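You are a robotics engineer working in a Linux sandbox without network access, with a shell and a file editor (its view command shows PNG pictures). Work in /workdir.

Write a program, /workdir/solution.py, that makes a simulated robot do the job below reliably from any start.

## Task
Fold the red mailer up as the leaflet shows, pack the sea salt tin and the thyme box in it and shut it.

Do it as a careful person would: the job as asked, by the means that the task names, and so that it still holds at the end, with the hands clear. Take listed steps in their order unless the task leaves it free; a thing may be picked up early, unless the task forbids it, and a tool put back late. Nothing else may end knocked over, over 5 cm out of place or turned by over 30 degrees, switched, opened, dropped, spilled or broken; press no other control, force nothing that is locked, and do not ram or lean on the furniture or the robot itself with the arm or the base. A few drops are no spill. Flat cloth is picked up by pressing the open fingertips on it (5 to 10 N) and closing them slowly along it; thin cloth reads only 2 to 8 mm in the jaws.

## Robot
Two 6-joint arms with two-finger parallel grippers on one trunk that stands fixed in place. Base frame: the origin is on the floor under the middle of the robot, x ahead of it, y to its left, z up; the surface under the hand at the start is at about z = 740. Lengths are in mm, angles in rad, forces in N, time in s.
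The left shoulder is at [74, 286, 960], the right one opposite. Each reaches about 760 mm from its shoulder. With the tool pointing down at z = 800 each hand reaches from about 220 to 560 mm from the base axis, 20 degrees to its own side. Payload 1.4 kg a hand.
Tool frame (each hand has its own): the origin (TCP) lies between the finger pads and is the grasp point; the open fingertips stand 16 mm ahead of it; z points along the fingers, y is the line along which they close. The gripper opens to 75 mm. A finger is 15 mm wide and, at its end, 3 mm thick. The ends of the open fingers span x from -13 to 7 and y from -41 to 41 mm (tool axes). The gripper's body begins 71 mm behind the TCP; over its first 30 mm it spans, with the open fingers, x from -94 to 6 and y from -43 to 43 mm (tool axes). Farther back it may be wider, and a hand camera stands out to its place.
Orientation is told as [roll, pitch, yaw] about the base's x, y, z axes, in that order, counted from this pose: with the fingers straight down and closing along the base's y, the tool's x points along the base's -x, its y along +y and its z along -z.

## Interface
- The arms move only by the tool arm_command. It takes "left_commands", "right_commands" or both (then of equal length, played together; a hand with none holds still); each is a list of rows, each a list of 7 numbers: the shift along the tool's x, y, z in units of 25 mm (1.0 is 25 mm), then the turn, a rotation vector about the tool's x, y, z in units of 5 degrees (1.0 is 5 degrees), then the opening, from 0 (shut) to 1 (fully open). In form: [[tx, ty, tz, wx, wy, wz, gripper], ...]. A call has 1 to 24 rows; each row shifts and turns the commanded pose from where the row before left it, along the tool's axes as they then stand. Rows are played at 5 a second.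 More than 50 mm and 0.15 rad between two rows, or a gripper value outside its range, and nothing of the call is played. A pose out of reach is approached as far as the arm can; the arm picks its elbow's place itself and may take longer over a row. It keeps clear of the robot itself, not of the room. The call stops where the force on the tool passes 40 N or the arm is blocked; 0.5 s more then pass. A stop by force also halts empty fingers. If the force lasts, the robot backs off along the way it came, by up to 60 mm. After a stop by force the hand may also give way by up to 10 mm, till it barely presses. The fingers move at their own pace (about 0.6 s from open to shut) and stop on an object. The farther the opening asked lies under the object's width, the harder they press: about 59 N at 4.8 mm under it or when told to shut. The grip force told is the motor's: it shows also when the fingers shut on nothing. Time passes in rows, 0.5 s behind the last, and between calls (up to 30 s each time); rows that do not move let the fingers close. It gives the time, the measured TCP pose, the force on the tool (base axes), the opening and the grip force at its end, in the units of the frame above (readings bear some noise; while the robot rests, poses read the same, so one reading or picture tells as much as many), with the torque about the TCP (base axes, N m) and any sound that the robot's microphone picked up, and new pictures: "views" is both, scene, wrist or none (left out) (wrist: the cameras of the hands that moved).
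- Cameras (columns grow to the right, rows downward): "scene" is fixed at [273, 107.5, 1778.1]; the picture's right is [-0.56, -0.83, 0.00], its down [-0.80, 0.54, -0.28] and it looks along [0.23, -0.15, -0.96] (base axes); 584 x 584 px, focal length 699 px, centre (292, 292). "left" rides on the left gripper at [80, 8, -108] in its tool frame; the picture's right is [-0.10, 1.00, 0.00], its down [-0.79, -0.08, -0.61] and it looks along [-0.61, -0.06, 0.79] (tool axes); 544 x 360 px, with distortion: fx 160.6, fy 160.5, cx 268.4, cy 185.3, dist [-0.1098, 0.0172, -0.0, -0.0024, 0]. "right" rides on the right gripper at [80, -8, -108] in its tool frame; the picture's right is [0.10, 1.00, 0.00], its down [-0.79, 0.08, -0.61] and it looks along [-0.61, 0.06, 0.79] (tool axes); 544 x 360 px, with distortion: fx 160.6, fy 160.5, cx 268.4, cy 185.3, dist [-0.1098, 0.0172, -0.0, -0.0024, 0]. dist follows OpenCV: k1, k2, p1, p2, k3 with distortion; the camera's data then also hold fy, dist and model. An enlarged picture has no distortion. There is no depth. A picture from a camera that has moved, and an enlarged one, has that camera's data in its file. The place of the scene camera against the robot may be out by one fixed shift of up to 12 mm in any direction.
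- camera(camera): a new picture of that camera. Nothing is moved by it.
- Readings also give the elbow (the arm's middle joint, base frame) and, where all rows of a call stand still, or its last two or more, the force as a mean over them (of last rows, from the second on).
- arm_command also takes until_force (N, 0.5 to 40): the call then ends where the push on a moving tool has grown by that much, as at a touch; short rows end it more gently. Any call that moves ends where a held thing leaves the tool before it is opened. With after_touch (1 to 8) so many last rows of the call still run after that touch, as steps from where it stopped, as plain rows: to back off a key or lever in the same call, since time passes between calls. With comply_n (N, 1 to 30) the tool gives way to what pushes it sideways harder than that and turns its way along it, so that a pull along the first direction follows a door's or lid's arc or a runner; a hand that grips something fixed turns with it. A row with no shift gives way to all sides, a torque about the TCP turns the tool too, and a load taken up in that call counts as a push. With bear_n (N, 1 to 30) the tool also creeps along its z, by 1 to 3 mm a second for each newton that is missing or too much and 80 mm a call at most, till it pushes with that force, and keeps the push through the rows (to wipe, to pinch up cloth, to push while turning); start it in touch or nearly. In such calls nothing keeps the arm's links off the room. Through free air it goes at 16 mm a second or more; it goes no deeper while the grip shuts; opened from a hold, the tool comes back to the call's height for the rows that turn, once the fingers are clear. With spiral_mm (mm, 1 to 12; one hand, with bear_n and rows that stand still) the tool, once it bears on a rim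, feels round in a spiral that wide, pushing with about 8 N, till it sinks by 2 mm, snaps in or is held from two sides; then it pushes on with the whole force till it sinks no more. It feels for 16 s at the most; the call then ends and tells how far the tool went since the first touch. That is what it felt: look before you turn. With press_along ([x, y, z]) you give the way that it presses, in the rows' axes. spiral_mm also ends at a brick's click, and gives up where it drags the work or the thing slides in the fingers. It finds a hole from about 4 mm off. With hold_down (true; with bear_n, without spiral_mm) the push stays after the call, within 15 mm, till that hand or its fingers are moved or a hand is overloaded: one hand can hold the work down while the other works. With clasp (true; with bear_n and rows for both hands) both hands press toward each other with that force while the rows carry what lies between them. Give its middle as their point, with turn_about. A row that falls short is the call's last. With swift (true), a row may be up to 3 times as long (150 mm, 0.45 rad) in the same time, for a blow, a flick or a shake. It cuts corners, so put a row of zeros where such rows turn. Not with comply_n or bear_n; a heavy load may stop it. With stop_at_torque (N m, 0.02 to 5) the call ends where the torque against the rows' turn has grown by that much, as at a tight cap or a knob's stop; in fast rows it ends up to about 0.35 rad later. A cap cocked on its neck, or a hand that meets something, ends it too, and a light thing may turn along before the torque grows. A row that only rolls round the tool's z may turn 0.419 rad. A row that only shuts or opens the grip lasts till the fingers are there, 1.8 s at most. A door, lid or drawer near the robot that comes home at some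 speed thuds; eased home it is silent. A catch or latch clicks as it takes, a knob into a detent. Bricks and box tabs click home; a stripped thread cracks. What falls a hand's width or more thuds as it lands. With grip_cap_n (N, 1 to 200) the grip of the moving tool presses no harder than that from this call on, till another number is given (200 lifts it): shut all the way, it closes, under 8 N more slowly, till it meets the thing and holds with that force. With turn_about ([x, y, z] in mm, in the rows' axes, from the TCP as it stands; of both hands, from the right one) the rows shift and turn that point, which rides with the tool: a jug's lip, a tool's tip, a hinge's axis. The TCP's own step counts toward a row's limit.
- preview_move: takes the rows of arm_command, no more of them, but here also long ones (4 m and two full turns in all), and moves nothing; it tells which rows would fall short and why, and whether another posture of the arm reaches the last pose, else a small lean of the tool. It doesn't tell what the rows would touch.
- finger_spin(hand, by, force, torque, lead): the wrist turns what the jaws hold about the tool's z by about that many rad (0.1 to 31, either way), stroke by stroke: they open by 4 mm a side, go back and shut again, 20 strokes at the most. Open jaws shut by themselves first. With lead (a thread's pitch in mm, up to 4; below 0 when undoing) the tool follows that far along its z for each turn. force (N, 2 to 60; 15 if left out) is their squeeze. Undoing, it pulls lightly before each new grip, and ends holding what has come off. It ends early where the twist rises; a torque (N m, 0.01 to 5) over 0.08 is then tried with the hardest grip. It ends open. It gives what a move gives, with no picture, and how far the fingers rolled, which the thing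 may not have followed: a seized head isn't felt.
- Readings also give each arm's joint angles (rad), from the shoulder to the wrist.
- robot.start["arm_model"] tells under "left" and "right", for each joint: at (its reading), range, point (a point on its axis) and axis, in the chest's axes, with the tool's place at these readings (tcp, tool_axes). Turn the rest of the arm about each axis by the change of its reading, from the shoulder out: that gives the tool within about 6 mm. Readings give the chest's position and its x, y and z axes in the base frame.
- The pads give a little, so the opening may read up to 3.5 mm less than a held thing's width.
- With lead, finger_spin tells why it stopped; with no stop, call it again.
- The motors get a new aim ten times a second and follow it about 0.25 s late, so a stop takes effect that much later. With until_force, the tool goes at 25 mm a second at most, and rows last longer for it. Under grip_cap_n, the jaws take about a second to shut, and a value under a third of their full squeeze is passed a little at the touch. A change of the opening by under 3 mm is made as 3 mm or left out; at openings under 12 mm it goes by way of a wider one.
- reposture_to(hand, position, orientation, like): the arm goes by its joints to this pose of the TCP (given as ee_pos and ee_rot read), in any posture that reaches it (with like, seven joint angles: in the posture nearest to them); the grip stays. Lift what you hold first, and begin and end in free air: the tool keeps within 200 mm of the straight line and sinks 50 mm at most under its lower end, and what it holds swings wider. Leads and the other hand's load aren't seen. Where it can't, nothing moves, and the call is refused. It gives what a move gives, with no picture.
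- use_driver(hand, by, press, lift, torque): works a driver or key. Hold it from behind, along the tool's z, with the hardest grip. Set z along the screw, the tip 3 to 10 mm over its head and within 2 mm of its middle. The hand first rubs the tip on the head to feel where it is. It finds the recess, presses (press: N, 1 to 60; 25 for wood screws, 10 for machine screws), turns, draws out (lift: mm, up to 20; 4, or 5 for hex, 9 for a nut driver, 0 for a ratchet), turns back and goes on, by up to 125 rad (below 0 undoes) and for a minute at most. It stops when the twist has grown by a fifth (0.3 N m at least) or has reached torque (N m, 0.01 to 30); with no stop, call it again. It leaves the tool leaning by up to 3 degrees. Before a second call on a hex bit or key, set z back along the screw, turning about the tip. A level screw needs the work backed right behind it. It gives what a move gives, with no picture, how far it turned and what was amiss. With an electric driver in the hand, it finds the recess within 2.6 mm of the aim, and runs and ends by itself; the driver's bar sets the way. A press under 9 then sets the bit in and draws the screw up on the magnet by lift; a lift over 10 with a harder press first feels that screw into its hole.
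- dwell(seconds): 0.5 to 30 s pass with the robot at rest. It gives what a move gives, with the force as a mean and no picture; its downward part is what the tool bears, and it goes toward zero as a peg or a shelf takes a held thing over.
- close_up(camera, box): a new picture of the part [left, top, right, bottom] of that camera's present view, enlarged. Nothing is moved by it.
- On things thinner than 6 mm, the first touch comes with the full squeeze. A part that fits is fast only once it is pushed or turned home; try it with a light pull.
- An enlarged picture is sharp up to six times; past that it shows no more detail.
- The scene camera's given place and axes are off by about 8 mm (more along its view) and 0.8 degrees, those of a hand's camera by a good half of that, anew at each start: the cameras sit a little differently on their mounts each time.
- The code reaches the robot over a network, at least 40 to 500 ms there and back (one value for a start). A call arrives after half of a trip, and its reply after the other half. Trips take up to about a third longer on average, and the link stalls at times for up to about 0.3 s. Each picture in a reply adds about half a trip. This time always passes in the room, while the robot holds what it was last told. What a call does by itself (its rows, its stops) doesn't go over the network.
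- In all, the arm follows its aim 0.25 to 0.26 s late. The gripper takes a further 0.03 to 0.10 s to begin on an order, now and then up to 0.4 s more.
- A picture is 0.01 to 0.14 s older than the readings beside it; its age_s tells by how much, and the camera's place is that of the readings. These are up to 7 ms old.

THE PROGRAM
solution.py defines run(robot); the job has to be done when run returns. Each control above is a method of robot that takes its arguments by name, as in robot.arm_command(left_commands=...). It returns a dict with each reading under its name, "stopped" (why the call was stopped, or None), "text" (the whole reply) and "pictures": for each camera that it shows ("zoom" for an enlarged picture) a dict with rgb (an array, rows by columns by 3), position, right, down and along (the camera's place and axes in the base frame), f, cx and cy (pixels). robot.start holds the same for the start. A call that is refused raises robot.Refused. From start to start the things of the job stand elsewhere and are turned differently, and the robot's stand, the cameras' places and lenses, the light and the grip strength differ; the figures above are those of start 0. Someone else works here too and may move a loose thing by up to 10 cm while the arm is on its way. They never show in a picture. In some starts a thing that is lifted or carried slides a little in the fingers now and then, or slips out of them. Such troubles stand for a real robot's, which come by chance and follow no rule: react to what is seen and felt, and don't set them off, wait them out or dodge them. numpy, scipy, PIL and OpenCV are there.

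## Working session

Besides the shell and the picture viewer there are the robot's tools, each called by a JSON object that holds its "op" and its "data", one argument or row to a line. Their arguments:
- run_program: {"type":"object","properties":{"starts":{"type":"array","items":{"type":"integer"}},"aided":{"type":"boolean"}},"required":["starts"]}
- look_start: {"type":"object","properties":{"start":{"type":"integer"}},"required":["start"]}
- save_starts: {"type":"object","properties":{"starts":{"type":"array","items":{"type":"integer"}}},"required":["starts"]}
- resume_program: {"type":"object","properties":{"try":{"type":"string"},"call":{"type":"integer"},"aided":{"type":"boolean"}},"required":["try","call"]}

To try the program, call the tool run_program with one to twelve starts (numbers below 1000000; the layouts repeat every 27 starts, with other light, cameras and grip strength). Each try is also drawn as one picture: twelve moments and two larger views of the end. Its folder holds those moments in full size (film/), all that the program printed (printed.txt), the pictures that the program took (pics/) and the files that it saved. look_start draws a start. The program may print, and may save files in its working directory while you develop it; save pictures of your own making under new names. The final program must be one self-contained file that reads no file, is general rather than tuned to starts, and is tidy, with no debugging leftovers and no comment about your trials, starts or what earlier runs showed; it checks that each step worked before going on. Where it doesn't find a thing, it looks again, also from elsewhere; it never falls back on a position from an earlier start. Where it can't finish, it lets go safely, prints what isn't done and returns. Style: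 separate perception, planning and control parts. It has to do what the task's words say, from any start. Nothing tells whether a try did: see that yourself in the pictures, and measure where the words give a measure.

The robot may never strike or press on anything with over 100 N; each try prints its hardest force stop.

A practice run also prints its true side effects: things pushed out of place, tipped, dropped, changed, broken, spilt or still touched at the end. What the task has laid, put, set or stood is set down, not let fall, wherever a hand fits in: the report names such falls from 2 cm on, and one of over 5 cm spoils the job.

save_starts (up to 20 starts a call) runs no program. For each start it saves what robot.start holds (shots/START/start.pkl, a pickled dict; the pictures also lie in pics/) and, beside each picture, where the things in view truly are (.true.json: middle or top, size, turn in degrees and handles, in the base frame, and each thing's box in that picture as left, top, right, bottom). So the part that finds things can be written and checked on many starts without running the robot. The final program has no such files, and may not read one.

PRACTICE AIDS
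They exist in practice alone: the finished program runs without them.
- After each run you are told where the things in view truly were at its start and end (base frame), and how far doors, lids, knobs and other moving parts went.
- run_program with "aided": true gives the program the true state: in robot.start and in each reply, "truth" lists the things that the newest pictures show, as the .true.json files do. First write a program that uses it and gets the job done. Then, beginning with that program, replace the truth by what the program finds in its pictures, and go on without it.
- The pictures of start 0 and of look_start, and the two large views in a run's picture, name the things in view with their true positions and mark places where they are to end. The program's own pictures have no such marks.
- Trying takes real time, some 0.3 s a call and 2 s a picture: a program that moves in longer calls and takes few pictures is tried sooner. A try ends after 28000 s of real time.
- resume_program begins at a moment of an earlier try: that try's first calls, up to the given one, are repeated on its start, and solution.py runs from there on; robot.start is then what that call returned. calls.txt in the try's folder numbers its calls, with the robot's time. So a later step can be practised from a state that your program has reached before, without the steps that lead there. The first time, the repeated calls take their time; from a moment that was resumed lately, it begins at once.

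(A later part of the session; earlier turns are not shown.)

{"op": "run_program", "data": {
  "starts": [52,46,74,56,30,31,32,43,48,41],
  "aided": true
}}

```text
start 52: the program ran to its end; ended at 1023 s after 569 calls; force stops 0; side effects: none; picture: runs/082_start52/film.png
truly, at the start (base frame, mm): red mailer middle [424.0, -32.0, 741.0], turned -123.0 degrees; sea salt tin middle [586.0, 257.0, 749.0], turned -84.0 degrees; red mailer inside top [427.0, -34.0, 743.0], turned -123.0 degrees; thyme box middle [586.0, -309.0, 749.0], turned 10.0 degrees; grooved side middle [339.0, -505.0, 764.0], turned 90.0 degrees; grooved side middle [410.0, -505.0, 764.0], turned -90.0 degrees; carved tile middle [499.0, -570.0, 748.0], turned -86.0 degrees; carved tile middle [499.0, -490.0, 748.0], turned -96.0 degrees; marble mold base middle [470.0, -760.0, 758.0], turned -90.0 degrees; carved tile middle [579.0, -530.0, 748.0], turned -88.0 degrees; bamboo tray middle [450.0, 580.0, 750.0], turned -90.0 degrees; red mailer right inner wall middle [322.0, -187.0, 741.0], turned to 0.0 degrees (shut 90.0, open 0.0); red mailer right wall top middle [340.0, -160.0, 741.0], turned to 0.0 degrees (shut 90.0, open 0.0); red mailer right lid wing middle [507.0, -205.0, 741.0], turned to 0.0 degrees (shut 90.0, open 0.0)
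truly, at the end (base frame, mm): red mailer middle [418.0, -1.0, 741.0], turned -91.0 degrees; sea salt tin middle [424.0, 34.0, 752.0], turned -3.0 degrees; thyme box middle [422.0, -36.0, 752.0], turned 0.0 degrees; red mailer right wall top middle [416.0, -86.0, 802.0], turned to 93.6 degrees (shut 90.0, open 0.0); red mailer left wall top middle [420.0, 84.0, 802.0], turned to 92.8 degrees (shut 90.0, open 0.0); red mailer right outer wall middle [416.0, -90.0, 772.0], turned to 89.6 degrees (shut 90.0, open 0.0); red mailer left outer wall middle [420.0, 87.0, 772.0], turned to 89.6 degrees (shut 90.0, open 0.0); red mailer right inner wall middle [416.0, -83.0, 772.0], turned to 85.8 degrees (shut 90.0, open 0.0); red mailer left inner wall middle [420.0, 80.0, 772.0], turned to 86.5 degrees (shut 90.0, open 0.0); red mailer right lid wing middle [417.0, -76.0, 778.0], turned to 94.5 degrees (shut 90.0, open 0.0); red mailer left lid wing middle [421.0, 74.0, 778.0], turned to 94.2 degrees (shut 90.0, open 0.0); red mailer left front ear middle [390.0, 85.0, 771.0], turned to 89.5 degrees (shut 90.0, open 0.0); red mailer lid middle [419.0, -1.0, 800.0], turned to 91.5 degrees (shut 90.0, open 0.0); red mailer back wall middle [470.0, -2.0, 772.0], turned to 91.1 degrees (shut 90.0, open 0.0); red mailer tuck flap middle [368.0, 0.0, 771.0], turned to 88.1 degrees (shut 90.0, open 0.0); red mailer front wall middle [365.0, 0.0, 772.0], turned to 89.3 degrees (shut 90.0, open 0.0)
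truly, parts that move: red mailer right inner wall turns from 90 (shut) to 0 (open) degrees: 0 at the start, 0 to 106 on the way, 85.8 at the end; red mailer right wall top turns from 90 (shut) to 0 (open) degrees: 0 at the start, -0.1 to 98.3 on the way, 93.6 at the end; red mailer right lid wing turns from 90 (shut) to 0 (open) degrees: 0 at the start, 0 to 167.2 on the way, 94.5 at the end; red mailer right back ear turns from 90 (shut) to 0 (open) degrees: 0 at the start, -34.9 to 154.7 on the way, 89.5 at the end; red mailer right outer wall turns from 90 (shut) to 0 (open) degrees: -0 at the start, -0.1 to 90.5 on the way, 89.6 at the end; red mailer left front ear turns from 90 (shut) to 0 (open) degrees: -0 at the start, -24.4 to 153 on the way, 89.5 at the end; red mailer front wall turns from 90 (shut) to 0 (open) degrees: 0 at the start, 0 to 146.9 on the way, 89.3 at the end; red mailer left outer wall turns from 90 (shut) to 0 (open) degrees: -0 at the start, -0 to 90.4 on the way, 89.6 at the end
cal0.96 | DONE n=569

start 46: the program ran to its end; ended at 1098 s after 616 calls; force stops 0; side effects: none; picture: runs/082_start46/film.png
truly, at the start (base frame, mm): red mailer middle [400.0, -76.0, 741.0], turned -119.0 degrees; sea salt tin middle [403.0, 192.0, 749.0], turned 45.0 degrees; red mailer inside top [404.0, -78.0, 743.0], turned -119.0 degrees; thyme box middle [528.0, -396.0, 749.0], turned -40.0 degrees; grooved side middle [339.0, -655.0, 764.0], turned 90.0 degrees; red mailer front wall middle [328.0, -37.0, 741.0], turned to 0.0 degrees (shut 90.0, open 0.0); red mailer left front ear middle [380.0, 58.0, 741.0], turned to -0.0 degrees (shut 90.0, open 0.0); grooved side middle [410.0, -655.0, 764.0], turned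 -90.0 degrees; red mailer right front ear middle [277.0, -132.0, 741.0], turned to -0.0 degrees (shut 90.0, open 0.0); red mailer left outer wall middle [457.0, 28.0, 741.0], turned to -0.0 degrees (shut 90.0, open 0.0); red mailer left wall top middle [473.0, 58.0, 741.0], turned to 0.0 degrees (shut 90.0, open 0.0); red mailer right outer wall middle [343.0, -181.0, 741.0], turned to -0.0 degrees (shut 90.0, open 0.0); carved tile middle [499.0, -640.0, 748.0], turned -96.0 degrees; red mailer left inner wall middle [489.0, 87.0, 741.0], turned to 0.0 degrees (shut 90.0, open 0.0); red mailer right wall top middle [327.0, -210.0, 741.0], turned to 0.0 degrees (shut 90.0, open 0.0); red mailer back wall middle [473.0, -116.0, 741.0], turned to -0.0 degrees (shut 90.0, open 0.0)
truly, at the end (base frame, mm): red mailer middle [401.0, -11.0, 741.0], turned -99.0 degrees; sea salt tin middle [410.0, 25.0, 752.0], turned -10.0 degrees; red mailer inside top [405.0, -12.0, 743.0], turned -99.0 degrees; thyme box middle [400.0, -46.0, 752.0], turned -8.0 degrees; red mailer right wall top middle [388.0, -95.0, 802.0], turned to 93.5 degrees (shut 90.0, open 0.0); red mailer left wall top middle [414.0, 73.0, 802.0], turned to 92.7 degrees (shut 90.0, open 0.0); red mailer right outer wall middle [387.0, -99.0, 772.0], turned to 89.6 degrees (shut 90.0, open 0.0); red mailer right inner wall middle [388.0, -92.0, 772.0], turned to 85.8 degrees (shut 90.0, open 0.0); red mailer right lid wing middle [390.0, -86.0, 778.0], turned to 93.6 degrees (shut 90.0, open 0.0); red mailer left outer wall middle [414.0, 76.0, 772.0], turned to 89.6 degrees (shut 90.0, open 0.0); red mailer left front ear middle [384.0, 78.0, 771.0], turned to 89.5 degrees (shut 90.0, open 0.0); red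 mailer left inner wall middle [413.0, 69.0, 772.0], turned to 86.6 degrees (shut 90.0, open 0.0); red mailer left lid wing middle [414.0, 65.0, 778.0], turned to 90.2 degrees (shut 90.0, open 0.0); red mailer right front ear middle [358.0, -91.0, 771.0], turned to 89.5 degrees (shut 90.0, open 0.0); bamboo tray middle [450.0, 430.0, 750.0], turned -90.0 degrees; red mailer lid middle [401.0, -11.0, 800.0], turned to 91.5 degrees (shut 90.0, open 0.0)
truly, parts that move: red mailer front wall turns from 90 (shut) to 0 (open) degrees: 0 at the start, 0 to 146 on the way, 89.3 at the end; red mailer left front ear turns from 90 (shut) to 0 (open) degrees: -0 at the start, -22.1 to 152.4 on the way, 89.5 at the end; red mailer right front ear turns from 90 (shut) to 0 (open) degrees: -0 at the start, -22.1 to 155.3 on the way, 89.5 at the end; red mailer left outer wall turns from 90 (shut) to 0 (open) degrees: -0 at the start, -0 to 90.4 on the way, 89.6 at the end; red mailer left wall top turns from 90 (shut) to 0 (open) degrees: 0 at the start, -0.2 to 98.2 on the way, 92.7 at the end; red mailer right outer wall turns from 90 (shut) to 0 (open) degrees: -0 at the start, -0.3 to 90.5 on the way, 89.6 at the end; red mailer left inner wall turns from 90 (shut) to 0 (open) degrees: 0 at the start, 0 to 106.3 on the way, 86.6 at the end; red mailer right wall top turns from 90 (shut) to 0 (open) degrees: 0 at the start, -0.1 to 97.8 on the way, 93.5 at the end
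cal0.97 | 18!pick:the thyme box has moved | 18#2 | DONE n=616

start 74: the program ran to its end; ended at 1310 s after 663 calls; force stops 0; side effects: none; picture: runs/082_start74/film.png
truly, at the start (base frame, mm): red mailer middle [374.0, -174.0, 741.0], turned 34.0 degrees; sea salt tin middle [592.0, 112.0, 749.0], turned 168.0 degrees; red mailer inside top [372.0, -171.0, 743.0], turned 34.0 degrees; thyme box middle [488.0, -400.0, 749.0], turned 105.0 degrees; red mailer left front ear middle [330.0, -302.0, 741.0], turned to -0.0 degrees (shut 90.0, open 0.0); red mailer left wall top middle [247.0, -260.0, 741.0], turned to -0.0 degrees (shut 90.0, open 0.0); red mailer left inner wall middle [220.0, -279.0, 741.0], turned to -0.0 degrees (shut 90.0, open 0.0); red mailer left outer wall middle [275.0, -241.0, 741.0], turned to -0.0 degrees (shut 90.0, open 0.0); red mailer front wall middle [420.0, -243.0, 741.0], turned to -0.0 degrees (shut 90.0, open 0.0); bamboo tray middle [450.0, 430.0, 750.0], turned -90.0 degrees; red mailer left back ear middle [239.0, -167.0, 741.0], turned to 0.0 degrees (shut 90.0, open 0.0); red mailer back wall middle [327.0, -106.0, 741.0], turned to -0.0 degrees (shut 90.0, open 0.0); red mailer right front ear middle [509.0, -181.0, 741.0], turned to -0.0 degrees (shut 90.0, open 0.0); red mailer left lid wing middle [199.0, -94.0, 741.0], turned to -0.0 degrees (shut 90.0, open 0.0); red mailer right outer wall middle [472.0, -108.0, 741.0], turned to -0.0 degrees (shut 90.0, open 0.0); grooved side middle [339.0, -655.0, 764.0], turned 90.0 degrees
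truly, at the end (base frame, mm): red mailer middle [417.0, -1.0, 741.0], turned -92.0 degrees; sea salt tin middle [420.0, 34.0, 752.0], turned 176.0 degrees; thyme box middle [420.0, -31.0, 752.0], turned 174.0 degrees; red mailer right wall top middle [413.0, -86.0, 802.0], turned to 93.6 degrees (shut 90.0, open 0.0); red mailer left wall top middle [420.0, 84.0, 802.0], turned to 93.4 degrees (shut 90.0, open 0.0); red mailer right outer wall middle [413.0, -90.0, 772.0], turned to 89.6 degrees (shut 90.0, open 0.0); red mailer left outer wall middle [420.0, 87.0, 772.0], turned to 89.6 degrees (shut 90.0, open 0.0); red mailer right inner wall middle [413.0, -83.0, 772.0], turned to 85.7 degrees (shut 90.0, open 0.0); red mailer right lid wing middle [415.0, -76.0, 778.0], turned to 95.6 degrees (shut 90.0, open 0.0); red mailer left inner wall middle [420.0, 80.0, 772.0], turned to 86.0 degrees (shut 90.0, open 0.0); red mailer left lid wing middle [421.0, 73.0, 778.0], turned to 95.8 degrees (shut 90.0, open 0.0); red mailer left front ear middle [390.0, 85.0, 771.0], turned to 89.5 degrees (shut 90.0, open 0.0); bamboo tray middle [450.0, 430.0, 750.0], turned -90.0 degrees; red mailer lid middle [417.0, -1.0, 801.0], turned to 91.1 degrees (shut 90.0, open 0.0); red mailer back wall middle [469.0, -3.0, 772.0], turned to 91.1 degrees (shut 90.0, open 0.0); red mailer tuck flap middle [367.0, 1.0, 772.0], turned to 88.5 degrees (shut 90.0, open 0.0)
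truly, parts that move: red mailer left front ear turns from 90 (shut) to 0 (open) degrees: -0 at the start, -23.7 to 145.1 on the way, 89.5 at the end; red mailer left wall top turns from 90 (shut) to 0 (open) degrees: -0 at the start, -0.3 to 98.2 on the way, 93.4 at the end; red mailer left inner wall turns from 90 (shut) to 0 (open) degrees: -0 at the start, -0 to 110.4 on the way, 86 at the end; red mailer left outer wall turns from 90 (shut) to 0 (open) degrees: -0 at the start, -0 to 90 on the way, 89.6 at the end; red mailer front wall turns from 90 (shut) to 0 (open) degrees: -0 at the start, -0 to 146.6 on the way, 89.3 at the end; red mailer left back ear turns from 90 (shut) to 0 (open) degrees: 0 at the start, -22 to 161.9 on the way, 89.5 at the end; red mailer back wall turns from 90 (shut) to 0 (open) degrees: -0 at the start, -0 to 144.2 on the way, 91.1 at the end; red mailer right front ear turns from 90 (shut) to 0 (open) degrees: -0 at the start, -23.7 to 157.6 on the way, 89.5 at the end
cal0.95 | DONE n=663

start 56: the program ran to its end; ended at 575 s after 314 calls; force stops 0; side effects: none; picture: runs/082_start56/film.png
truly, at the start (base frame, mm): red mailer middle [312.0, -124.0, 741.0], turned -119.0 degrees; sea salt tin middle [503.0, 97.0, 749.0], turned -165.0 degrees; red mailer inside top [316.0, -126.0, 743.0], turned -119.0 degrees; thyme box middle [262.0, -390.0, 749.0], turned 76.0 degrees; red mailer right back ear middle [332.0, -258.0, 741.0], turned to 0.0 degrees (shut 90.0, open 0.0); red mailer right inner wall middle [223.0, -288.0, 741.0], turned to 0.0 degrees (shut 90.0, open 0.0); red mailer right wall top middle [239.0, -258.0, 741.0], turned to 0.0 degrees (shut 90.0, open 0.0); red mailer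 right outer wall middle [255.0, -229.0, 741.0], turned to -0.0 degrees (shut 90.0, open 0.0); red mailer right lid wing middle [409.0, -290.0, 741.0], turned to 0.0 degrees (shut 90.0, open 0.0); bamboo tray middle [400.0, 430.0, 750.0], turned -90.0 degrees; red mailer back wall middle [385.0, -164.0, 741.0], turned to -0.0 degrees (shut 90.0, open 0.0); red mailer right front ear middle [189.0, -180.0, 741.0], turned to -0.0 degrees (shut 90.0, open 0.0); red mailer lid middle [457.0, -203.0, 741.0], turned to -0.0 degrees (shut 90.0, open 0.0); red mailer tuck flap middle [525.0, -240.0, 741.0], turned to -0.0 degrees (shut 90.0, open 0.0); red mailer front wall middle [240.0, -85.0, 741.0], turned to 0.0 degrees (shut 90.0, open 0.0); red mailer left back ear middle [435.0, -68.0, 741.0], turned to 0.0 degrees (shut 90.0, open 0.0)
truly, at the end (base frame, mm): red mailer middle [312.0, -124.0, 741.0], turned -119.0 degrees; sea salt tin middle [503.0, 97.0, 749.0], turned -165.0 degrees; red mailer inside top [316.0, -126.0, 743.0], turned -119.0 degrees; thyme box middle [262.0, -390.0, 749.0], turned 76.0 degrees; red mailer left inner wall middle [401.0, 39.0, 741.0], turned to 0.0 degrees (shut 90.0, open 0.0); red mailer right lid wing middle [409.0, -290.0, 741.0], turned to 0.0 degrees (shut 90.0, open 0.0); red mailer left wall top middle [385.0, 10.0, 741.0], turned to 0.0 degrees (shut 90.0, open 0.0); red mailer right back ear middle [332.0, -258.0, 741.0], turned to 0.0 degrees (shut 90.0, open 0.0); red mailer left outer wall middle [369.0, -19.0, 741.0], turned to -0.0 degrees (shut 90.0, open 0.0); red mailer left front ear middle [292.0, 10.0, 741.0], turned to -0.0 degrees (shut 90.0, open 0.0); red mailer lid middle [457.0, -203.0, 741.0], turned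 to -0.0 degrees (shut 90.0, open 0.0); red mailer tuck flap middle [525.0, -240.0, 741.0], turned to -0.0 degrees (shut 90.0, open 0.0); red mailer left back ear middle [435.0, -68.0, 741.0], turned to 0.0 degrees (shut 90.0, open 0.0); red mailer back wall middle [385.0, -164.0, 741.0], turned to -0.0 degrees (shut 90.0, open 0.0); red mailer right wall top middle [239.0, -258.0, 741.0], turned to 0.0 degrees (shut 90.0, open 0.0); red mailer right inner wall middle [223.0, -288.0, 741.0], turned to 0.0 degrees (shut 90.0, open 0.0)
truly, parts that move: red mailer right back ear turns from 90 (shut) to 0 (open) degrees: 0 at the start, 0 to 0 on the way, 0 at the end; red mailer right inner wall turns from 90 (shut) to 0 (open) degrees: 0 at the start, 0 to 0 on the way, 0 at the end; red mailer right wall top turns from 90 (shut) to 0 (open) degrees: 0 at the start, 0 to 0 on the way, 0 at the end; red mailer right outer wall turns from 90 (shut) to 0 (open) degrees: -0 at the start, -0 to -0 on the way, -0 at the end; red mailer right lid wing turns from 90 (shut) to 0 (open) degrees: 0 at the start, 0 to 0 on the way, 0 at the end; red mailer back wall turns from 90 (shut) to 0 (open) degrees: -0 at the start, -0 to -0 on the way, -0 at the end; red mailer right front ear turns from 90 (shut) to 0 (open) degrees: -0 at the start, -0 to -0 on the way, -0 at the end; red mailer lid turns from 90 (shut) to 0 (open) degrees: -0 at the start, -0 to -0 on the way, -0 at the end
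cal0.93 | 0!:the thyme box was not found | 0#2 | cal0.93 | 0!:the thyme box was not found | 0#3 | cal0.93 | 0!:the thyme box was not found | 0#4 | cal0.92 | 0!:the thyme box was not found | 0#5 | cal0.93 | 0!:the thyme box was not found | FAILED 0 the thyme box was not found n=314

start 30: the program ran to its end; ended at 1307 s after 699 calls; force stops 1, the hardest at 40 N; side effects: none; picture: runs/082_start30/film.png
truly, at the start (base frame, mm): red mailer middle [395.0, 116.0, 741.0], turned -111.0 degrees; sea salt tin middle [611.0, 230.0, 749.0], turned -33.0 degrees; red mailer inside top [399.0, 115.0, 743.0], turned -111.0 degrees; thyme box middle [496.0, -258.0, 749.0], turned -18.0 degrees; red mailer left front ear middle [358.0, 246.0, 741.0], turned to -0.0 degrees (shut 90.0, open 0.0); red mailer right inner wall middle [329.0, -57.0, 741.0], turned to 0.0 degrees (shut 90.0, open 0.0); red mailer left outer wall middle [438.0, 227.0, 741.0], turned to -0.0 degrees (shut 90.0, open 0.0); red mailer left wall top middle [450.0, 259.0, 741.0], turned to 0.0 degrees (shut 90.0, open 0.0); red mailer right wall top middle [340.0, -26.0, 741.0], turned to 0.0 degrees (shut 90.0, open 0.0); red mailer left inner wall middle [462.0, 290.0, 741.0], turned to 0.0 degrees (shut 90.0, open 0.0); red mailer front wall middle [318.0, 146.0, 741.0], turned to 0.0 degrees (shut 90.0, open 0.0); red mailer right outer wall middle [353.0, 5.0, 741.0], turned to -0.0 degrees (shut 90.0, open 0.0); red mailer left back ear middle [510.0, 188.0, 741.0], turned to 0.0 degrees (shut 90.0, open 0.0); red mailer right back ear middle [433.0, -14.0, 741.0], turned to 0.0 degrees (shut 90.0, open 0.0); red mailer right front ear middle [281.0, 45.0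, 741.0], turned to -0.0 degrees (shut 90.0, open 0.0); red mailer back wall middle [473.0, 86.0, 741.0], turned to -0.0 degrees (shut 90.0, open 0.0)
truly, at the end (base frame, mm): red mailer middle [421.0, 3.0, 741.0], turned -89.0 degrees; sea salt tin middle [429.0, 38.0, 752.0], turned 2.0 degrees; thyme box middle [425.0, -32.0, 752.0], turned 2.0 degrees; red mailer right wall top middle [423.0, -82.0, 802.0], turned to 93.6 degrees (shut 90.0, open 0.0); red mailer left wall top middle [420.0, 89.0, 803.0], turned to 88.4 degrees (shut 90.0, open 0.0); red mailer right outer wall middle [423.0, -85.0, 772.0], turned to 89.6 degrees (shut 90.0, open 0.0); red mailer left outer wall middle [420.0, 92.0, 772.0], turned to 89.5 degrees (shut 90.0, open 0.0); red mailer right inner wall middle [423.0, -78.0, 772.0], turned to 85.7 degrees (shut 90.0, open 0.0); red mailer right lid wing middle [424.0, -72.0, 778.0], turned to 93.3 degrees (shut 90.0, open 0.0); red mailer left inner wall middle [420.0, 85.0, 773.0], turned to 90.9 degrees (shut 90.0, open 0.0); red mailer left lid wing middle [421.0, 78.0, 778.0], turned to 96.2 degrees (shut 90.0, open 0.0); red mailer left front ear middle [390.0, 88.0, 771.0], turned to 89.5 degrees (shut 90.0, open 0.0); red mailer lid middle [422.0, 3.0, 800.0], turned to 91.3 degrees (shut 90.0, open 0.0); red mailer back wall middle [473.0, 4.0, 772.0], turned to 91.1 degrees (shut 90.0, open 0.0); red mailer tuck flap middle [371.0, 3.0, 771.0], turned to 88.2 degrees (shut 90.0, open 0.0); red mailer front wall middle [368.0, 3.0, 772.0], turned to 89.3 degrees (shut 90.0, open 0.0)
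truly, parts that move: red mailer left front ear turns from 90 (shut) to 0 (open) degrees: -0 at the start, -26.8 to 155.5 on the way, 89.5 at the end; red mailer right inner wall turns from 90 (shut) to 0 (open) degrees: 0 at the start, 0 to 109.6 on the way, 85.7 at the end; red mailer left outer wall turns from 90 (shut) to 0 (open) degrees: -0 at the start, -0.1 to 90.4 on the way, 89.5 at the end; red mailer left wall top turns from 90 (shut) to 0 (open) degrees: 0 at the start, 0 to 98.4 on the way, 88.4 at the end; red mailer right wall top turns from 90 (shut) to 0 (open) degrees: 0 at the start, -0.1 to 98.1 on the way, 93.6 at the end; red mailer left inner wall turns from 90 (shut) to 0 (open) degrees: 0 at the start, 0 to 111.4 on the way, 90.9 at the end; red mailer front wall turns from 90 (shut) to 0 (open) degrees: 0 at the start, 0 to 147.7 on the way, 89.3 at the end; red mailer right outer wall turns from 90 (shut) to 0 (open) degrees: -0 at the start, -0.1 to 90.6 on the way, 89.6 at the end
cal0.97 | 3!bring_blank:stopped in row 20 (left hand): force at 40 N (the readings a | 3#2 | 11#2 | 11!lift_side:the mailer was lost from sight | 11#3 | DONE n=699

start 31: the program ran to its end; ended at 1203 s after 620 calls; force stops 0; side effects: none; picture: runs/082_start31/film.png
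truly, at the start (base frame, mm): red mailer middle [416.0, 174.0, 741.0], turned -148.0 degrees; sea salt tin middle [316.0, 347.0, 749.0], turned 97.0 degrees; red mailer inside top [419.0, 170.0, 743.0], turned -148.0 degrees; thyme box middle [511.0, -260.0, 749.0], turned -115.0 degrees; red mailer front wall middle [372.0, 244.0, 741.0], turned to 0.0 degrees (shut 90.0, open 0.0); red mailer right front ear middle [282.0, 185.0, 741.0], turned to -0.0 degrees (shut 90.0, open 0.0); grooved side middle [340.0, -455.0, 764.0], turned 90.0 degrees; red mailer right outer wall middle [316.0, 110.0, 741.0], turned to -0.0 degrees (shut 90.0, open 0.0); grooved side middle [410.0, -455.0, 764.0], turned -90.0 degrees; red mailer right wall top middle [287.0, 92.0, 741.0], turned to 0.0 degrees (shut 90.0, open 0.0); red mailer left front ear middle [464.0, 300.0, 741.0], turned to -0.0 degrees (shut 90.0, open 0.0); red mailer right inner wall middle [259.0, 74.0, 741.0], turned to 0.0 degrees (shut 90.0, open 0.0); red mailer back wall middle [461.0, 104.0, 741.0], turned to -0.0 degrees (shut 90.0, open 0.0); red mailer right back ear middle [369.0, 47.0, 741.0], turned to 0.0 degrees (shut 90.0, open 0.0); red mailer left outer wall middle [517.0, 238.0, 741.0], turned to -0.0 degrees (shut 90.0, open 0.0); red mailer left wall top middle [545.0, 256.0, 741.0], turned to 0.0 degrees (shut 90.0, open 0.0)
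truly, at the end (base frame, mm): red mailer middle [424.0, 8.0, 741.0], turned -90.0 degrees; sea salt tin middle [429.0, 43.0, 752.0], turned 180.0 degrees; thyme box middle [428.0, -26.0, 752.0], turned -179.0 degrees; red mailer right wall top middle [423.0, -78.0, 802.0], turned to 93.1 degrees (shut 90.0, open 0.0); red mailer left wall top middle [424.0, 93.0, 802.0], turned to 93.6 degrees (shut 90.0, open 0.0); red mailer right outer wall middle [423.0, -81.0, 772.0], turned to 89.6 degrees (shut 90.0, open 0.0); red mailer left outer wall middle [424.0, 96.0, 772.0], turned to 89.6 degrees (shut 90.0, open 0.0); red mailer right inner wall middle [423.0, -74.0, 772.0], turned to 86.2 degrees (shut 90.0, open 0.0); red mailer right lid wing middle [425.0, -67.0, 778.0], turned to 96.2 degrees (shut 90.0, open 0.0); red mailer left inner wall middle [424.0, 89.0, 772.0], turned to 85.7 degrees (shut 90.0, open 0.0); red mailer left lid wing middle [425.0, 83.0, 778.0], turned to 94.6 degrees (shut 90.0, open 0.0); red mailer left front ear middle [394.0, 93.0, 771.0], turned to 89.5 degrees (shut 90.0, open 0.0); red mailer lid middle [424.0, 8.0, 800.0], turned to 91.5 degrees (shut 90.0, open 0.0); carved tile middle [500.0, -440.0, 748.0], turned -96.0 degrees; grooved side middle [410.0, -455.0, 764.0], turned -90.0 degrees; red mailer back wall middle [476.0, 8.0, 772.0], turned to 91.1 degrees (shut 90.0, open 0.0)
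truly, parts that move: red mailer front wall turns from 90 (shut) to 0 (open) degrees: 0 at the start, 0 to 146.6 on the way, 89.3 at the end; red mailer right front ear turns from 90 (shut) to 0 (open) degrees: -0 at the start, -23.5 to 155.2 on the way, 89.5 at the end; red mailer right outer wall turns from 90 (shut) to 0 (open) degrees: -0 at the start, -0.1 to 90.5 on the way, 89.6 at the end; red mailer right wall top turns from 90 (shut) to 0 (open) degrees: 0 at the start, -0.1 to 98.3 on the way, 93.1 at the end; red mailer left front ear turns from 90 (shut) to 0 (open) degrees: -0 at the start, -23.5 to 150.5 on the way, 89.5 at the end; red mailer right inner wall turns from 90 (shut) to 0 (open) degrees: 0 at the start, 0 to 107.2 on the way, 86.2 at the end; red mailer back wall turns from 90 (shut) to 0 (open) degrees: -0 at the start, -0 to 147.5 on the way, 91.1 at the end; red mailer right back ear turns from 90 (shut) to 0 (open) degrees: 0 at the start, -30.3 to 154 on the way, 89.5 at the end
cal0.94 | 17!pick:the sea salt tin has moved | 17#2 | 18!pick:the thyme box has moved | 18#2 | DONE n=620

start 32: the program ran to its end; ended at 1299 s after 682 calls; force stops 0; side effects: none; picture: runs/082_start32/film.png
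truly, at the start (base frame, mm): red mailer middle [507.0, 4.0, 741.0], turned 83.0 degrees; sea salt tin middle [290.0, 331.0, 749.0], turned 61.0 degrees; red mailer inside top [503.0, 4.0, 743.0], turned 83.0 degrees; thyme box middle [461.0, -302.0, 749.0], turned -6.0 degrees; red mailer left lid wing middle [331.0, -75.0, 741.0], turned to 0.0 degrees (shut 90.0, open 0.0); red mailer left back ear middle [413.0, -94.0, 741.0], turned to 0.0 degrees (shut 90.0, open 0.0); red mailer lid middle [343.0, 23.0, 741.0], turned to -0.0 degrees (shut 90.0, open 0.0); red mailer right lid wing middle [355.0, 122.0, 741.0], turned to 0.0 degrees (shut 90.0, open 0.0); red mailer tuck flap middle [266.0, 33.0, 741.0], turned to -0.0 degrees (shut 90.0, open 0.0); red mailer back wall middle [424.0, 14.0, 741.0], turned to -0.0 degrees (shut 90.0, open 0.0); red mailer left outer wall middle [493.0, -114.0, 741.0], turned to -0.0 degrees (shut 90.0, open 0.0); red mailer right back ear middle [439.0, 121.0, 741.0], turned to 0.0 degrees (shut 90.0, open 0.0); red mailer left wall top middle [489.0, -148.0, 741.0], turned to 0.0 degrees (shut 90.0, open 0.0); red mailer left inner wall middle [485.0, -181.0, 741.0], turned to 0.0 degrees (shut 90.0, open 0.0); red mailer right outer wall middle [521.0, 122.0, 741.0], turned to -0.0 degrees (shut 90.0, open 0.0); red mailer right wall top middle [525.0, 156.0, 741.0], turned to 0.0 degrees (shut 90.0, open 0.0)
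truly, at the end (base frame, mm): red mailer middle [425.0, 2.0, 741.0], turned -91.0 degrees; sea salt tin middle [429.0, 35.0, 752.0], turned -2.0 degrees; red mailer inside top [429.0, 2.0, 743.0], turned -91.0 degrees; thyme box middle [428.0, -32.0, 752.0], turned 0.0 degrees; red mailer right wall top middle [424.0, -83.0, 802.0], turned to 93.6 degrees (shut 90.0, open 0.0); red mailer left wall top middle [426.0, 87.0, 802.0], turned to 91.1 degrees (shut 90.0, open 0.0); red mailer right outer wall middle [424.0, -87.0, 772.0], turned to 89.6 degrees (shut 90.0, open 0.0); red mailer left outer wall middle [426.0, 91.0, 772.0], turned to 89.5 degrees (shut 90.0, open 0.0); red mailer right inner wall middle [424.0, -79.0, 772.0], turned to 85.7 degrees (shut 90.0, open 0.0); red mailer left inner wall middle [426.0, 83.0, 772.0], turned to 88.2 degrees (shut 90.0, open 0.0); red mailer right lid wing middle [426.0, -73.0, 778.0], turned to 96.0 degrees (shut 90.0, open 0.0); red mailer left lid wing middle [428.0, 77.0, 778.0], turned to 94.3 degrees (shut 90.0, open 0.0); red mailer left front ear middle [397.0, 87.0, 771.0], turned to 89.4 degrees (shut 90.0, open 0.0); carved tile middle [449.0, -440.0, 748.0], turned -96.0 degrees; red mailer lid middle [426.0, 2.0, 800.0], turned to 91.5 degrees (shut 90.0, open 0.0); red mailer back wall middle [477.0, 1.0, 772.0], turned to 91.1 degrees (shut 90.0, open 0.0)
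truly, parts that move: red mailer left lid wing turns from 90 (shut) to 0 (open) degrees: 0 at the start, -12.9 to 169.5 on the way, 94.3 at the end; red mailer left back ear turns from 90 (shut) to 0 (open) degrees: 0 at the start, -21.6 to 157.9 on the way, 89.5 at the end; red mailer lid turns from 90 (shut) to 0 (open) degrees: -0 at the start, -37.3 to 91.5 on the way, 91.5 at the end; red mailer right lid wing turns from 90 (shut) to 0 (open) degrees: 0 at the start, 0 to 168.2 on the way, 96 at the end; red mailer tuck flap turns from 90 (shut) to 0 (open) degrees: -0 at the start, -0 to 126.1 on the way, 88.1 at the end; red mailer back wall turns from 90 (shut) to 0 (open) degrees: -0 at the start, -0 to 144.1 on the way, 91.1 at the end; red mailer left outer wall turns from 90 (shut) to 0 (open) degrees: -0 at the start, -0.1 to 90.4 on the way, 89.5 at the end; red mailer right back ear turns from 90 (shut) to 0 (open) degrees: 0 at the start, -21.6 to 155.3 on the way, 89.5 at the end
cal0.97 | DONE n=682

start 43: the program ran to its end; ended at 1173 s after 673 calls; force stops 0; side effects: none; picture: runs/082_start43/film.png
truly, at the start (base frame, mm): red mailer middle [488.0, -40.0, 741.0], turned -78.0 degrees; sea salt tin middle [743.0, 226.0, 749.0], turned 4.0 degrees; red mailer inside top [492.0, -39.0, 743.0], turned -78.0 degrees; thyme box middle [472.0, -283.0, 749.0], turned -21.0 degrees; red mailer right front ear middle [430.0, -162.0, 741.0], turned to -0.0 degrees (shut 90.0, open 0.0); red mailer front wall middle [407.0, -57.0, 741.0], turned to 0.0 degrees (shut 90.0, open 0.0); red mailer right outer wall middle [512.0, -156.0, 741.0], turned to -0.0 degrees (shut 90.0, open 0.0); red mailer right wall top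 middle [519.0, -189.0, 741.0], turned to 0.0 degrees (shut 90.0, open 0.0); red mailer right inner wall middle [526.0, -222.0, 741.0], turned to 0.0 degrees (shut 90.0, open 0.0); red mailer left front ear middle [386.0, 49.0, 741.0], turned to -0.0 degrees (shut 90.0, open 0.0); bamboo tray middle [550.0, 480.0, 750.0], turned -90.0 degrees; red mailer right back ear middle [590.0, -129.0, 741.0], turned to 0.0 degrees (shut 90.0, open 0.0); red mailer back wall middle [570.0, -23.0, 741.0], turned to -0.0 degrees (shut 90.0, open 0.0); red mailer left outer wall middle [464.0, 77.0, 741.0], turned to -0.0 degrees (shut 90.0, open 0.0); red mailer left wall top middle [457.0, 110.0, 741.0], turned to 0.0 degrees (shut 90.0, open 0.0); red mailer right lid wing middle [670.0, -104.0, 741.0], turned to 0.0 degrees (shut 90.0, open 0.0)
truly, at the end (base frame, mm): red mailer middle [420.0, 5.0, 741.0], turned -90.0 degrees; sea salt tin middle [428.0, 41.0, 752.0], turned 0.0 degrees; thyme box middle [425.0, -27.0, 752.0], turned 0.0 degrees; red mailer right wall top middle [419.0, -80.0, 802.0], turned to 93.6 degrees (shut 90.0, open 0.0); red mailer left wall top middle [420.0, 90.0, 802.0], turned to 93.7 degrees (shut 90.0, open 0.0); red mailer right outer wall middle [419.0, -83.0, 772.0], turned to 89.6 degrees (shut 90.0, open 0.0); red mailer left outer wall middle [420.0, 94.0, 772.0], turned to 89.6 degrees (shut 90.0, open 0.0); red mailer right inner wall middle [419.0, -76.0, 772.0], turned to 85.8 degrees (shut 90.0, open 0.0); red mailer right lid wing middle [421.0, -71.0, 778.0], turned to 91.8 degrees (shut 90.0, open 0.0); red mailer left inner wall middle [420.0, 87.0, 772.0], turned to 85.6 degrees (shut 90.0, open 0.0); red mailer left lid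 wing middle [421.0, 81.0, 778.0], turned to 92.6 degrees (shut 90.0, open 0.0); red mailer left front ear middle [390.0, 90.0, 771.0], turned to 89.5 degrees (shut 90.0, open 0.0); red mailer lid middle [420.0, 5.0, 800.0], turned to 91.5 degrees (shut 90.0, open 0.0); red mailer back wall middle [472.0, 5.0, 772.0], turned to 91.1 degrees (shut 90.0, open 0.0); red mailer tuck flap middle [370.0, 5.0, 771.0], turned to 88.1 degrees (shut 90.0, open 0.0); red mailer front wall middle [367.0, 5.0, 772.0], turned to 89.3 degrees (shut 90.0, open 0.0)
truly, parts that move: red mailer right front ear turns from 90 (shut) to 0 (open) degrees: -0 at the start, -14.1 to 158.2 on the way, 89.5 at the end; red mailer front wall turns from 90 (shut) to 0 (open) degrees: 0 at the start, -2.6 to 143.2 on the way, 89.3 at the end; red mailer right outer wall turns from 90 (shut) to 0 (open) degrees: -0 at the start, -0.8 to 90.5 on the way, 89.6 at the end; red mailer right wall top turns from 90 (shut) to 0 (open) degrees: 0 at the start, -0.1 to 98 on the way, 93.6 at the end; red mailer right inner wall turns from 90 (shut) to 0 (open) degrees: 0 at the start, 0 to 110.4 on the way, 85.8 at the end; red mailer left front ear turns from 90 (shut) to 0 (open) degrees: -0 at the start, -14.1 to 158.4 on the way, 89.5 at the end; red mailer right back ear turns from 90 (shut) to 0 (open) degrees: 0 at the start, -25.7 to 153 on the way, 89.5 at the end; red mailer back wall turns from 90 (shut) to 0 (open) degrees: -0 at the start, -0.2 to 145.6 on the way, 91.1 at the end
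cal0.96 | 17!pick:the sea salt tin is out of reach | 17#2 | DONE n=673

start 48: the program ran to its end; ended at 1119 s after 637 calls; force stops 0; side effects: none; picture: runs/082_start48/film.png
truly, at the start (base frame, mm): red mailer middle [441.0, 145.0, 741.0], turned 139.0 degrees; sea salt tin middle [326.0, 379.0, 749.0], turned 164.0 degrees; red mailer inside top [438.0, 142.0, 743.0], turned 139.0 degrees; thyme box middle [403.0, -179.0, 749.0], turned 66.0 degrees; red mailer tuck flap middle [283.0, -39.0, 741.0], turned to -0.0 degrees (shut 90.0, open 0.0); red mailer right wall top middle [325.0, 244.0, 741.0], turned to 0.0 degrees (shut 90.0, open 0.0); red mailer right outer wall middle [350.0, 222.0, 741.0], turned to -0.0 degrees (shut 90.0, open 0.0); red mailer right inner wall middle [300.0, 266.0, 741.0], turned to 0.0 degrees (shut 90.0, open 0.0); red mailer right back ear middle [306.0, 153.0, 741.0], turned to 0.0 degrees (shut 90.0, open 0.0); red mailer lid middle [333.0, 20.0, 741.0], turned to -0.0 degrees (shut 90.0, open 0.0); red mailer right front ear middle [412.0, 277.0, 741.0], turned to -0.0 degrees (shut 90.0, open 0.0); red mailer right lid wing middle [258.0, 85.0, 741.0], turned to 0.0 degrees (shut 90.0, open 0.0); red mailer left lid wing middle [408.0, -45.0, 741.0], turned to 0.0 degrees (shut 90.0, open 0.0); red mailer back wall middle [386.0, 82.0, 741.0], turned to -0.0 degrees (shut 90.0, open 0.0); red mailer front wall middle [495.0, 207.0, 741.0], turned to 0.0 degrees (shut 90.0, open 0.0); red mailer left back ear middle [469.0, 12.0, 741.0], turned to 0.0 degrees (shut 90.0, open 0.0)
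truly, at the end (base frame, mm): red mailer middle [425.0, 8.0, 741.0], turned -90.0 degrees; sea salt tin middle [424.0, 44.0, 752.0], turned 179.0 degrees; thyme box middle [429.0, -27.0, 752.0], turned 1.0 degrees; red mailer right wall top middle [425.0, -77.0, 802.0], turned to 93.6 degrees (shut 90.0, open 0.0); red mailer left wall top middle [425.0, 93.0, 802.0], turned to 93.7 degrees (shut 90.0, open 0.0); red mailer right outer wall middle [425.0, -80.0, 772.0], turned to 89.6 degrees (shut 90.0, open 0.0); red mailer left outer wall middle [425.0, 97.0, 772.0], turned to 89.6 degrees (shut 90.0, open 0.0); red mailer right inner wall middle [425.0, -73.0, 772.0], turned to 85.7 degrees (shut 90.0, open 0.0); red mailer left inner wall middle [425.0, 90.0, 772.0], turned to 85.7 degrees (shut 90.0, open 0.0); red mailer left lid wing middle [426.0, 85.0, 778.0], turned to 90.9 degrees (shut 90.0, open 0.0); red mailer right lid wing middle [426.0, -67.0, 778.0], turned to 95.6 degrees (shut 90.0, open 0.0); red mailer left front ear middle [395.0, 93.0, 771.0], turned to 89.5 degrees (shut 90.0, open 0.0); carved tile middle [450.0, -440.0, 748.0], turned -96.0 degrees; red mailer lid middle [425.0, 8.0, 800.0], turned to 91.5 degrees (shut 90.0, open 0.0); red mailer back wall middle [477.0, 8.0, 772.0], turned to 91.1 degrees (shut 90.0, open 0.0); grooved side middle [360.0, -455.0, 764.0], turned -90.0 degrees
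truly, parts that move: red mailer tuck flap turns from 90 (shut) to 0 (open) degrees: -0 at the start, -0 to 125.8 on the way, 88.1 at the end; red mailer right wall top turns from 90 (shut) to 0 (open) degrees: 0 at the start, -0.1 to 98.3 on the way, 93.6 at the end; red mailer right outer wall turns from 90 (shut) to 0 (open) degrees: -0 at the start, -0.2 to 90.5 on the way, 89.6 at the end; red mailer right inner wall turns from 90 (shut) to 0 (open) degrees: 0 at the start, 0 to 108.3 on the way, 85.7 at the end; red mailer right back ear turns from 90 (shut) to 0 (open) degrees: 0 at the start, -33.4 to 156.5 on the way, 89.5 at the end; red mailer lid turns from 90 (shut) to 0 (open) degrees: -0 at the start, -35.5 to 91.5 on the way, 91.5 at the end; red mailer right front ear turns from 90 (shut) to 0 (open) degrees: -0 at the start, -24.5 to 155.6 on the way, 89.5 at the end; red mailer right lid wing turns from 90 (shut) to 0 (open) degrees: 0 at the start, 0 to 168.1 on the way, 95.6 at the end
cal0.97 | DONE n=637

start 41: the program ran to its end; ended at 1147 s after 622 calls; force stops 0; side effects: none; picture: runs/082_start41/film.png
truly, at the start (base frame, mm): red mailer middle [391.0, -56.0, 741.0], turned -107.0 degrees; sea salt tin middle [580.0, 177.0, 749.0], turned -19.0 degrees; red mailer inside top [395.0, -57.0, 743.0], turned -107.0 degrees; thyme box middle [636.0, -287.0, 749.0], turned -73.0 degrees; grooved side middle [339.0, -605.0, 764.0], turned 90.0 degrees; bamboo tray middle [450.0, 480.0, 750.0], turned -90.0 degrees; grooved side middle [410.0, -605.0, 764.0], turned -90.0 degrees; red mailer right inner wall middle [337.0, -234.0, 741.0], turned to 0.0 degrees (shut 90.0, open 0.0); carved tile middle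 [499.0, -590.0, 748.0], turned -96.0 degrees; red mailer right wall top middle [347.0, -202.0, 741.0], turned to 0.0 degrees (shut 90.0, open 0.0); carved tile middle [499.0, -670.0, 748.0], turned -86.0 degrees; red mailer right outer wall middle [356.0, -170.0, 741.0], turned to -0.0 degrees (shut 90.0, open 0.0); red mailer left inner wall middle [445.0, 122.0, 741.0], turned to 0.0 degrees (shut 90.0, open 0.0); red mailer right front ear middle [282.0, -135.0, 741.0], turned to -0.0 degrees (shut 90.0, open 0.0); red mailer left front ear middle [345.0, 71.0, 741.0], turned to -0.0 degrees (shut 90.0, open 0.0); red mailer right back ear middle [438.0, -183.0, 741.0], turned to 0.0 degrees (shut 90.0, open 0.0)
truly, at the end (base frame, mm): red mailer middle [421.0, 4.0, 741.0], turned -91.0 degrees; thyme box middle [425.0, -28.0, 752.0], turned -3.0 degrees; red mailer left wall top middle [423.0, 89.0, 802.0], turned to 93.7 degrees (shut 90.0, open 0.0); red mailer right wall top middle [419.0, -81.0, 802.0], turned to 93.4 degrees (shut 90.0, open 0.0); red mailer left outer wall middle [423.0, 93.0, 772.0], turned to 89.6 degrees (shut 90.0, open 0.0); red mailer left inner wall middle [423.0, 86.0, 772.0], turned to 85.7 degrees (shut 90.0, open 0.0); red mailer left lid wing middle [424.0, 80.0, 778.0], turned to 93.5 degrees (shut 90.0, open 0.0); red mailer right outer wall middle [419.0, -84.0, 772.0], turned to 89.6 degrees (shut 90.0, open 0.0); red mailer left front ear middle [393.0, 90.0, 771.0], turned to 89.5 degrees (shut 90.0, open 0.0); red mailer right inner wall middle [419.0, -77.0, 772.0], turned to 85.9 degrees (shut 90.0, open 0.0); red mailer right lid wing middle [420.0, -71.0, 778.0], turned to 95.2 degrees (shut 90.0, open 0.0);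 red mailer lid middle [421.0, 4.0, 800.0], turned to 91.5 degrees (shut 90.0, open 0.0); red mailer back wall middle [473.0, 3.0, 772.0], turned to 91.1 degrees (shut 90.0, open 0.0); red mailer tuck flap middle [371.0, 6.0, 771.0], turned to 88.1 degrees (shut 90.0, open 0.0); red mailer front wall middle [368.0, 6.0, 772.0], turned to 89.3 degrees (shut 90.0, open 0.0); bamboo tray middle [450.0, 480.0, 750.0], turned -90.0 degrees
truly, parts that move: red mailer right inner wall turns from 90 (shut) to 0 (open) degrees: 0 at the start, 0 to 111.5 on the way, 85.9 at the end; red mailer right wall top turns from 90 (shut) to 0 (open) degrees: 0 at the start, -0.3 to 98.1 on the way, 93.4 at the end; red mailer right outer wall turns from 90 (shut) to 0 (open) degrees: -0 at the start, -0.3 to 90.3 on the way, 89.6 at the end; red mailer left inner wall turns from 90 (shut) to 0 (open) degrees: 0 at the start, 0 to 110.8 on the way, 85.7 at the end; red mailer right front ear turns from 90 (shut) to 0 (open) degrees: -0 at the start, -25.2 to 156.7 on the way, 89.5 at the end; red mailer left front ear turns from 90 (shut) to 0 (open) degrees: -0 at the start, -25.2 to 148 on the way, 89.5 at the end; red mailer right back ear turns from 90 (shut) to 0 (open) degrees: 0 at the start, -26.6 to 154.4 on the way, 89.5 at the end; red mailer right lid wing turns from 90 (shut) to 0 (open) degrees: 0 at the start, 0 to 163.8 on the way, 95.2 at the end
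cal0.97 | DONE n=622
```

```bash
cd /workdir; cat src/see2.py | sed -n 1,75p; grep ITEM runs/082_start56/log.txt | head -8 | cut -c1-150; grep ITEM runs/082_start41/log.txt | tail -5 | cut -c1-170
```

```text
def ground(cell, height):
    """A table of points at a height over the counter and its surroundings."""
    return np.stack(np.meshgrid(np.arange(100, 900, cell), np.arange(-640, 640, cell), COUNTER + height,
                                indexing='ij'), -1)[:, :, 0]


CELL = 4
MAP = ground(CELL, 0)


def mosaic(views, points):
    """The views' median colour at the points, each view's counted from the counter's own; zero where none sees."""
    counter = ground(20, 0)[12:28, 14:50]
    layers = []
    for view in views:
        colours = view.colours(counter).reshape(-1, 3)
        colours = colours[colours[:, 0] - colours[:, 1] < 0.3]
        if len(colours) > 20:
            layers.append(view.colours(points) - np.median(colours, 0))
    return np.ma.median(np.ma.masked_invalid(layers or [np.nan * points]), 0).filled(0).astype(np.float32)


def label_border(item):
    """Points along the four sides of an item's label, and their outward normals."""
    half, along = np.array([*item.label, 0]) / 2, np.linspace(-0.85, 0.85, 12)[:, None]
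    normals = np.array([X, Y, -X, -Y])[:, None]
    return (normals + along * np.cross(Z, normals)) * half + ITEM_HEIGHT * Z, normals


def label_contrast(views, item, where, widths):
    """For each side of the label, how clearly the views show it brighter than its rim (1 at best)."""
    points, normals = label_border(item)
    steps = np.hstack([np.repeat(normals * width, points.shape[1], 1) for width in widths])
    points = np.tile(points, (1, len(widths), 1))
    pairs = apply(where, np.vstack([points - steps, points + steps]))
    contrast = np.hstack([np.zeros((4, 4))]
                         + [np.subtract(*np.split(view.colours(pairs)[..., 0], 2)) for view in views])
    return np.nansum(np.tanh(2 * contrast), 1) / np.isfinite(contrast).sum(1)


def fit_item(views, item, where, steps):
    """The pose near a guess at which the item's label shows best, and how clearly it does."""
    def moved(change):
        return where @ pose(turn(Z, change.get('yaw', 0)) @ turn(X, change.get('pitch', 0)),
                            [change.get(key, 0) for key in 'xyz'])

    def clarity(change, widths=(0.7, 1.5, 2.5)):
        return label_contrast(views, item, moved(change), widths).mean()

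    grid = [{**dict.fromkeys(steps, 0), 'x': x * steps['x'], 'y': y * steps['y']}
            for x in range(-4, 5) for y in range(-5, 6)]
    seeds = sorted(grid, key=functools.partial(clarity, widths=(2, 3, 4)))[-4:]
    change, best = max((climb(clarity, seed, steps, 4) for seed in seeds), key=lambda found: found[1])
    return moved(change), best


def search_item(view, item):
    """The pose on the counter at which a view best shows a label with a rim of the item's colour, and how well."""
    points = ground(2.5, ITEM_HEIGHT)
    colours = mosaic([view], points)
    hue = colours @ np.float32(item.hue)
    patch = np.stack(np.mgrid[-55:56:2.5, -55:56:2.5, 0:1], -1)[:, :, 0]
    found = []
    for yaw in range(0, 180, 6):
        local = (patch @ turn(Z, yaw))[..., :2]
        beyond = np.dstack([local, -local]) - np.tile(item.label, 2) / 2
        rim, margin = np.abs(beyond.max(2) - 2.5) < 2, np.abs(beyond.max(2) + 3) < 2
        sides = [(rim & part, margin & part) for part in np.moveaxis(beyond == beyond.max(2, keepdims=True), 2, 0)]
        contrast = np.min([cv2.filter2D(colours[..., 0], -1, b / b.sum() - a / a.sum()) for a, b in sides], 0)
        tint = np.minimum(cv2.filter2D(hue, -1, rim / rim.sum()),
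                          cv2.filter2D(hue, -1, rim / rim.sum() - margin / margin.sum()))
        match = np.minimum(contrast, 3 * tint)
        found.append((place(*points.reshape(-1, 3)[match.argmax(), :2], yaw), match.max()))
[42 63] ITEM search:5 sea 493,100,106 0.80 d[-0.  -0.5  0. ][ 0.   0.  -2.2] e[ 1.6 -1.9  0. ] tilt0 uv[-285.9   59.9    9. ]
[104 177] ITEM search:5 sea 493,100,106 0.79 d[ 0. -1.  0.][ 0.   0.  -2.2] e[ 1.8 -1.6  0. ] tilt0 uv[-285.9   59.9    9. ]
[166 290] ITEM search:5 sea 493,100,106 0.79 d[ 0. -1.  0.][ 0.   0.  -2.2] e[ 1.8 -1.6  0. ] tilt0 uv[-285.9   59.9    9. ]
[228 403] ITEM search:5 sea 493,100,106 0.80 d[ 0. -1.  0.][ 0.   0.  -2.2] e[ 1.7 -1.7  0. ] tilt0 uv[-285.9   59.9    9. ]
[290 514] ITEM search:5 sea 493,100,106 0.80 d[ 0. -1.  0.][ 0.   0.  -2.2] e[ 1.8 -1.6  0. ] tilt0 uv[-285.9   59.9    9. ]
[450 838] ITEM pick:11 thy 600,-375,-172 0.64 d[0.  0.5 0. ][0. 0. 0.] e[-0.5  0.   0. ] tilt0 uv[373. 178.   9.]
[462 853] ITEM search:5 thy 562,-379,7 0.87 d[-0.5 -1.5  0. ][0.  0.  0.8] e[-0.4  0.5  0. ] tilt0 uv[377. 140.   9.]
[464 860] ITEM pick:18 thy 563,-379,-173 0.83 d[-0.5  0.   0. ][0. 0. 0.] e[0.1 0.6 0. ] tilt0 uv[377. 140.   9.]
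[487 885] ITEM carry_in:7 thy 397,-38,-90 0.30 d[ 0.4 -5.6  0. ][0. 0. 0.] e[-5.9 -0.8  1.7] tilt12 uv[ 32. -19.  86.]
[499 901] ITEM peek:4 thy 438,-37,-87 0.78 d[-0.5 -2.   0. ][ 0.   0.  -1.5] e[0.4 1.1 0. ] tilt0 uv[33.3  3.7 12. ]
```

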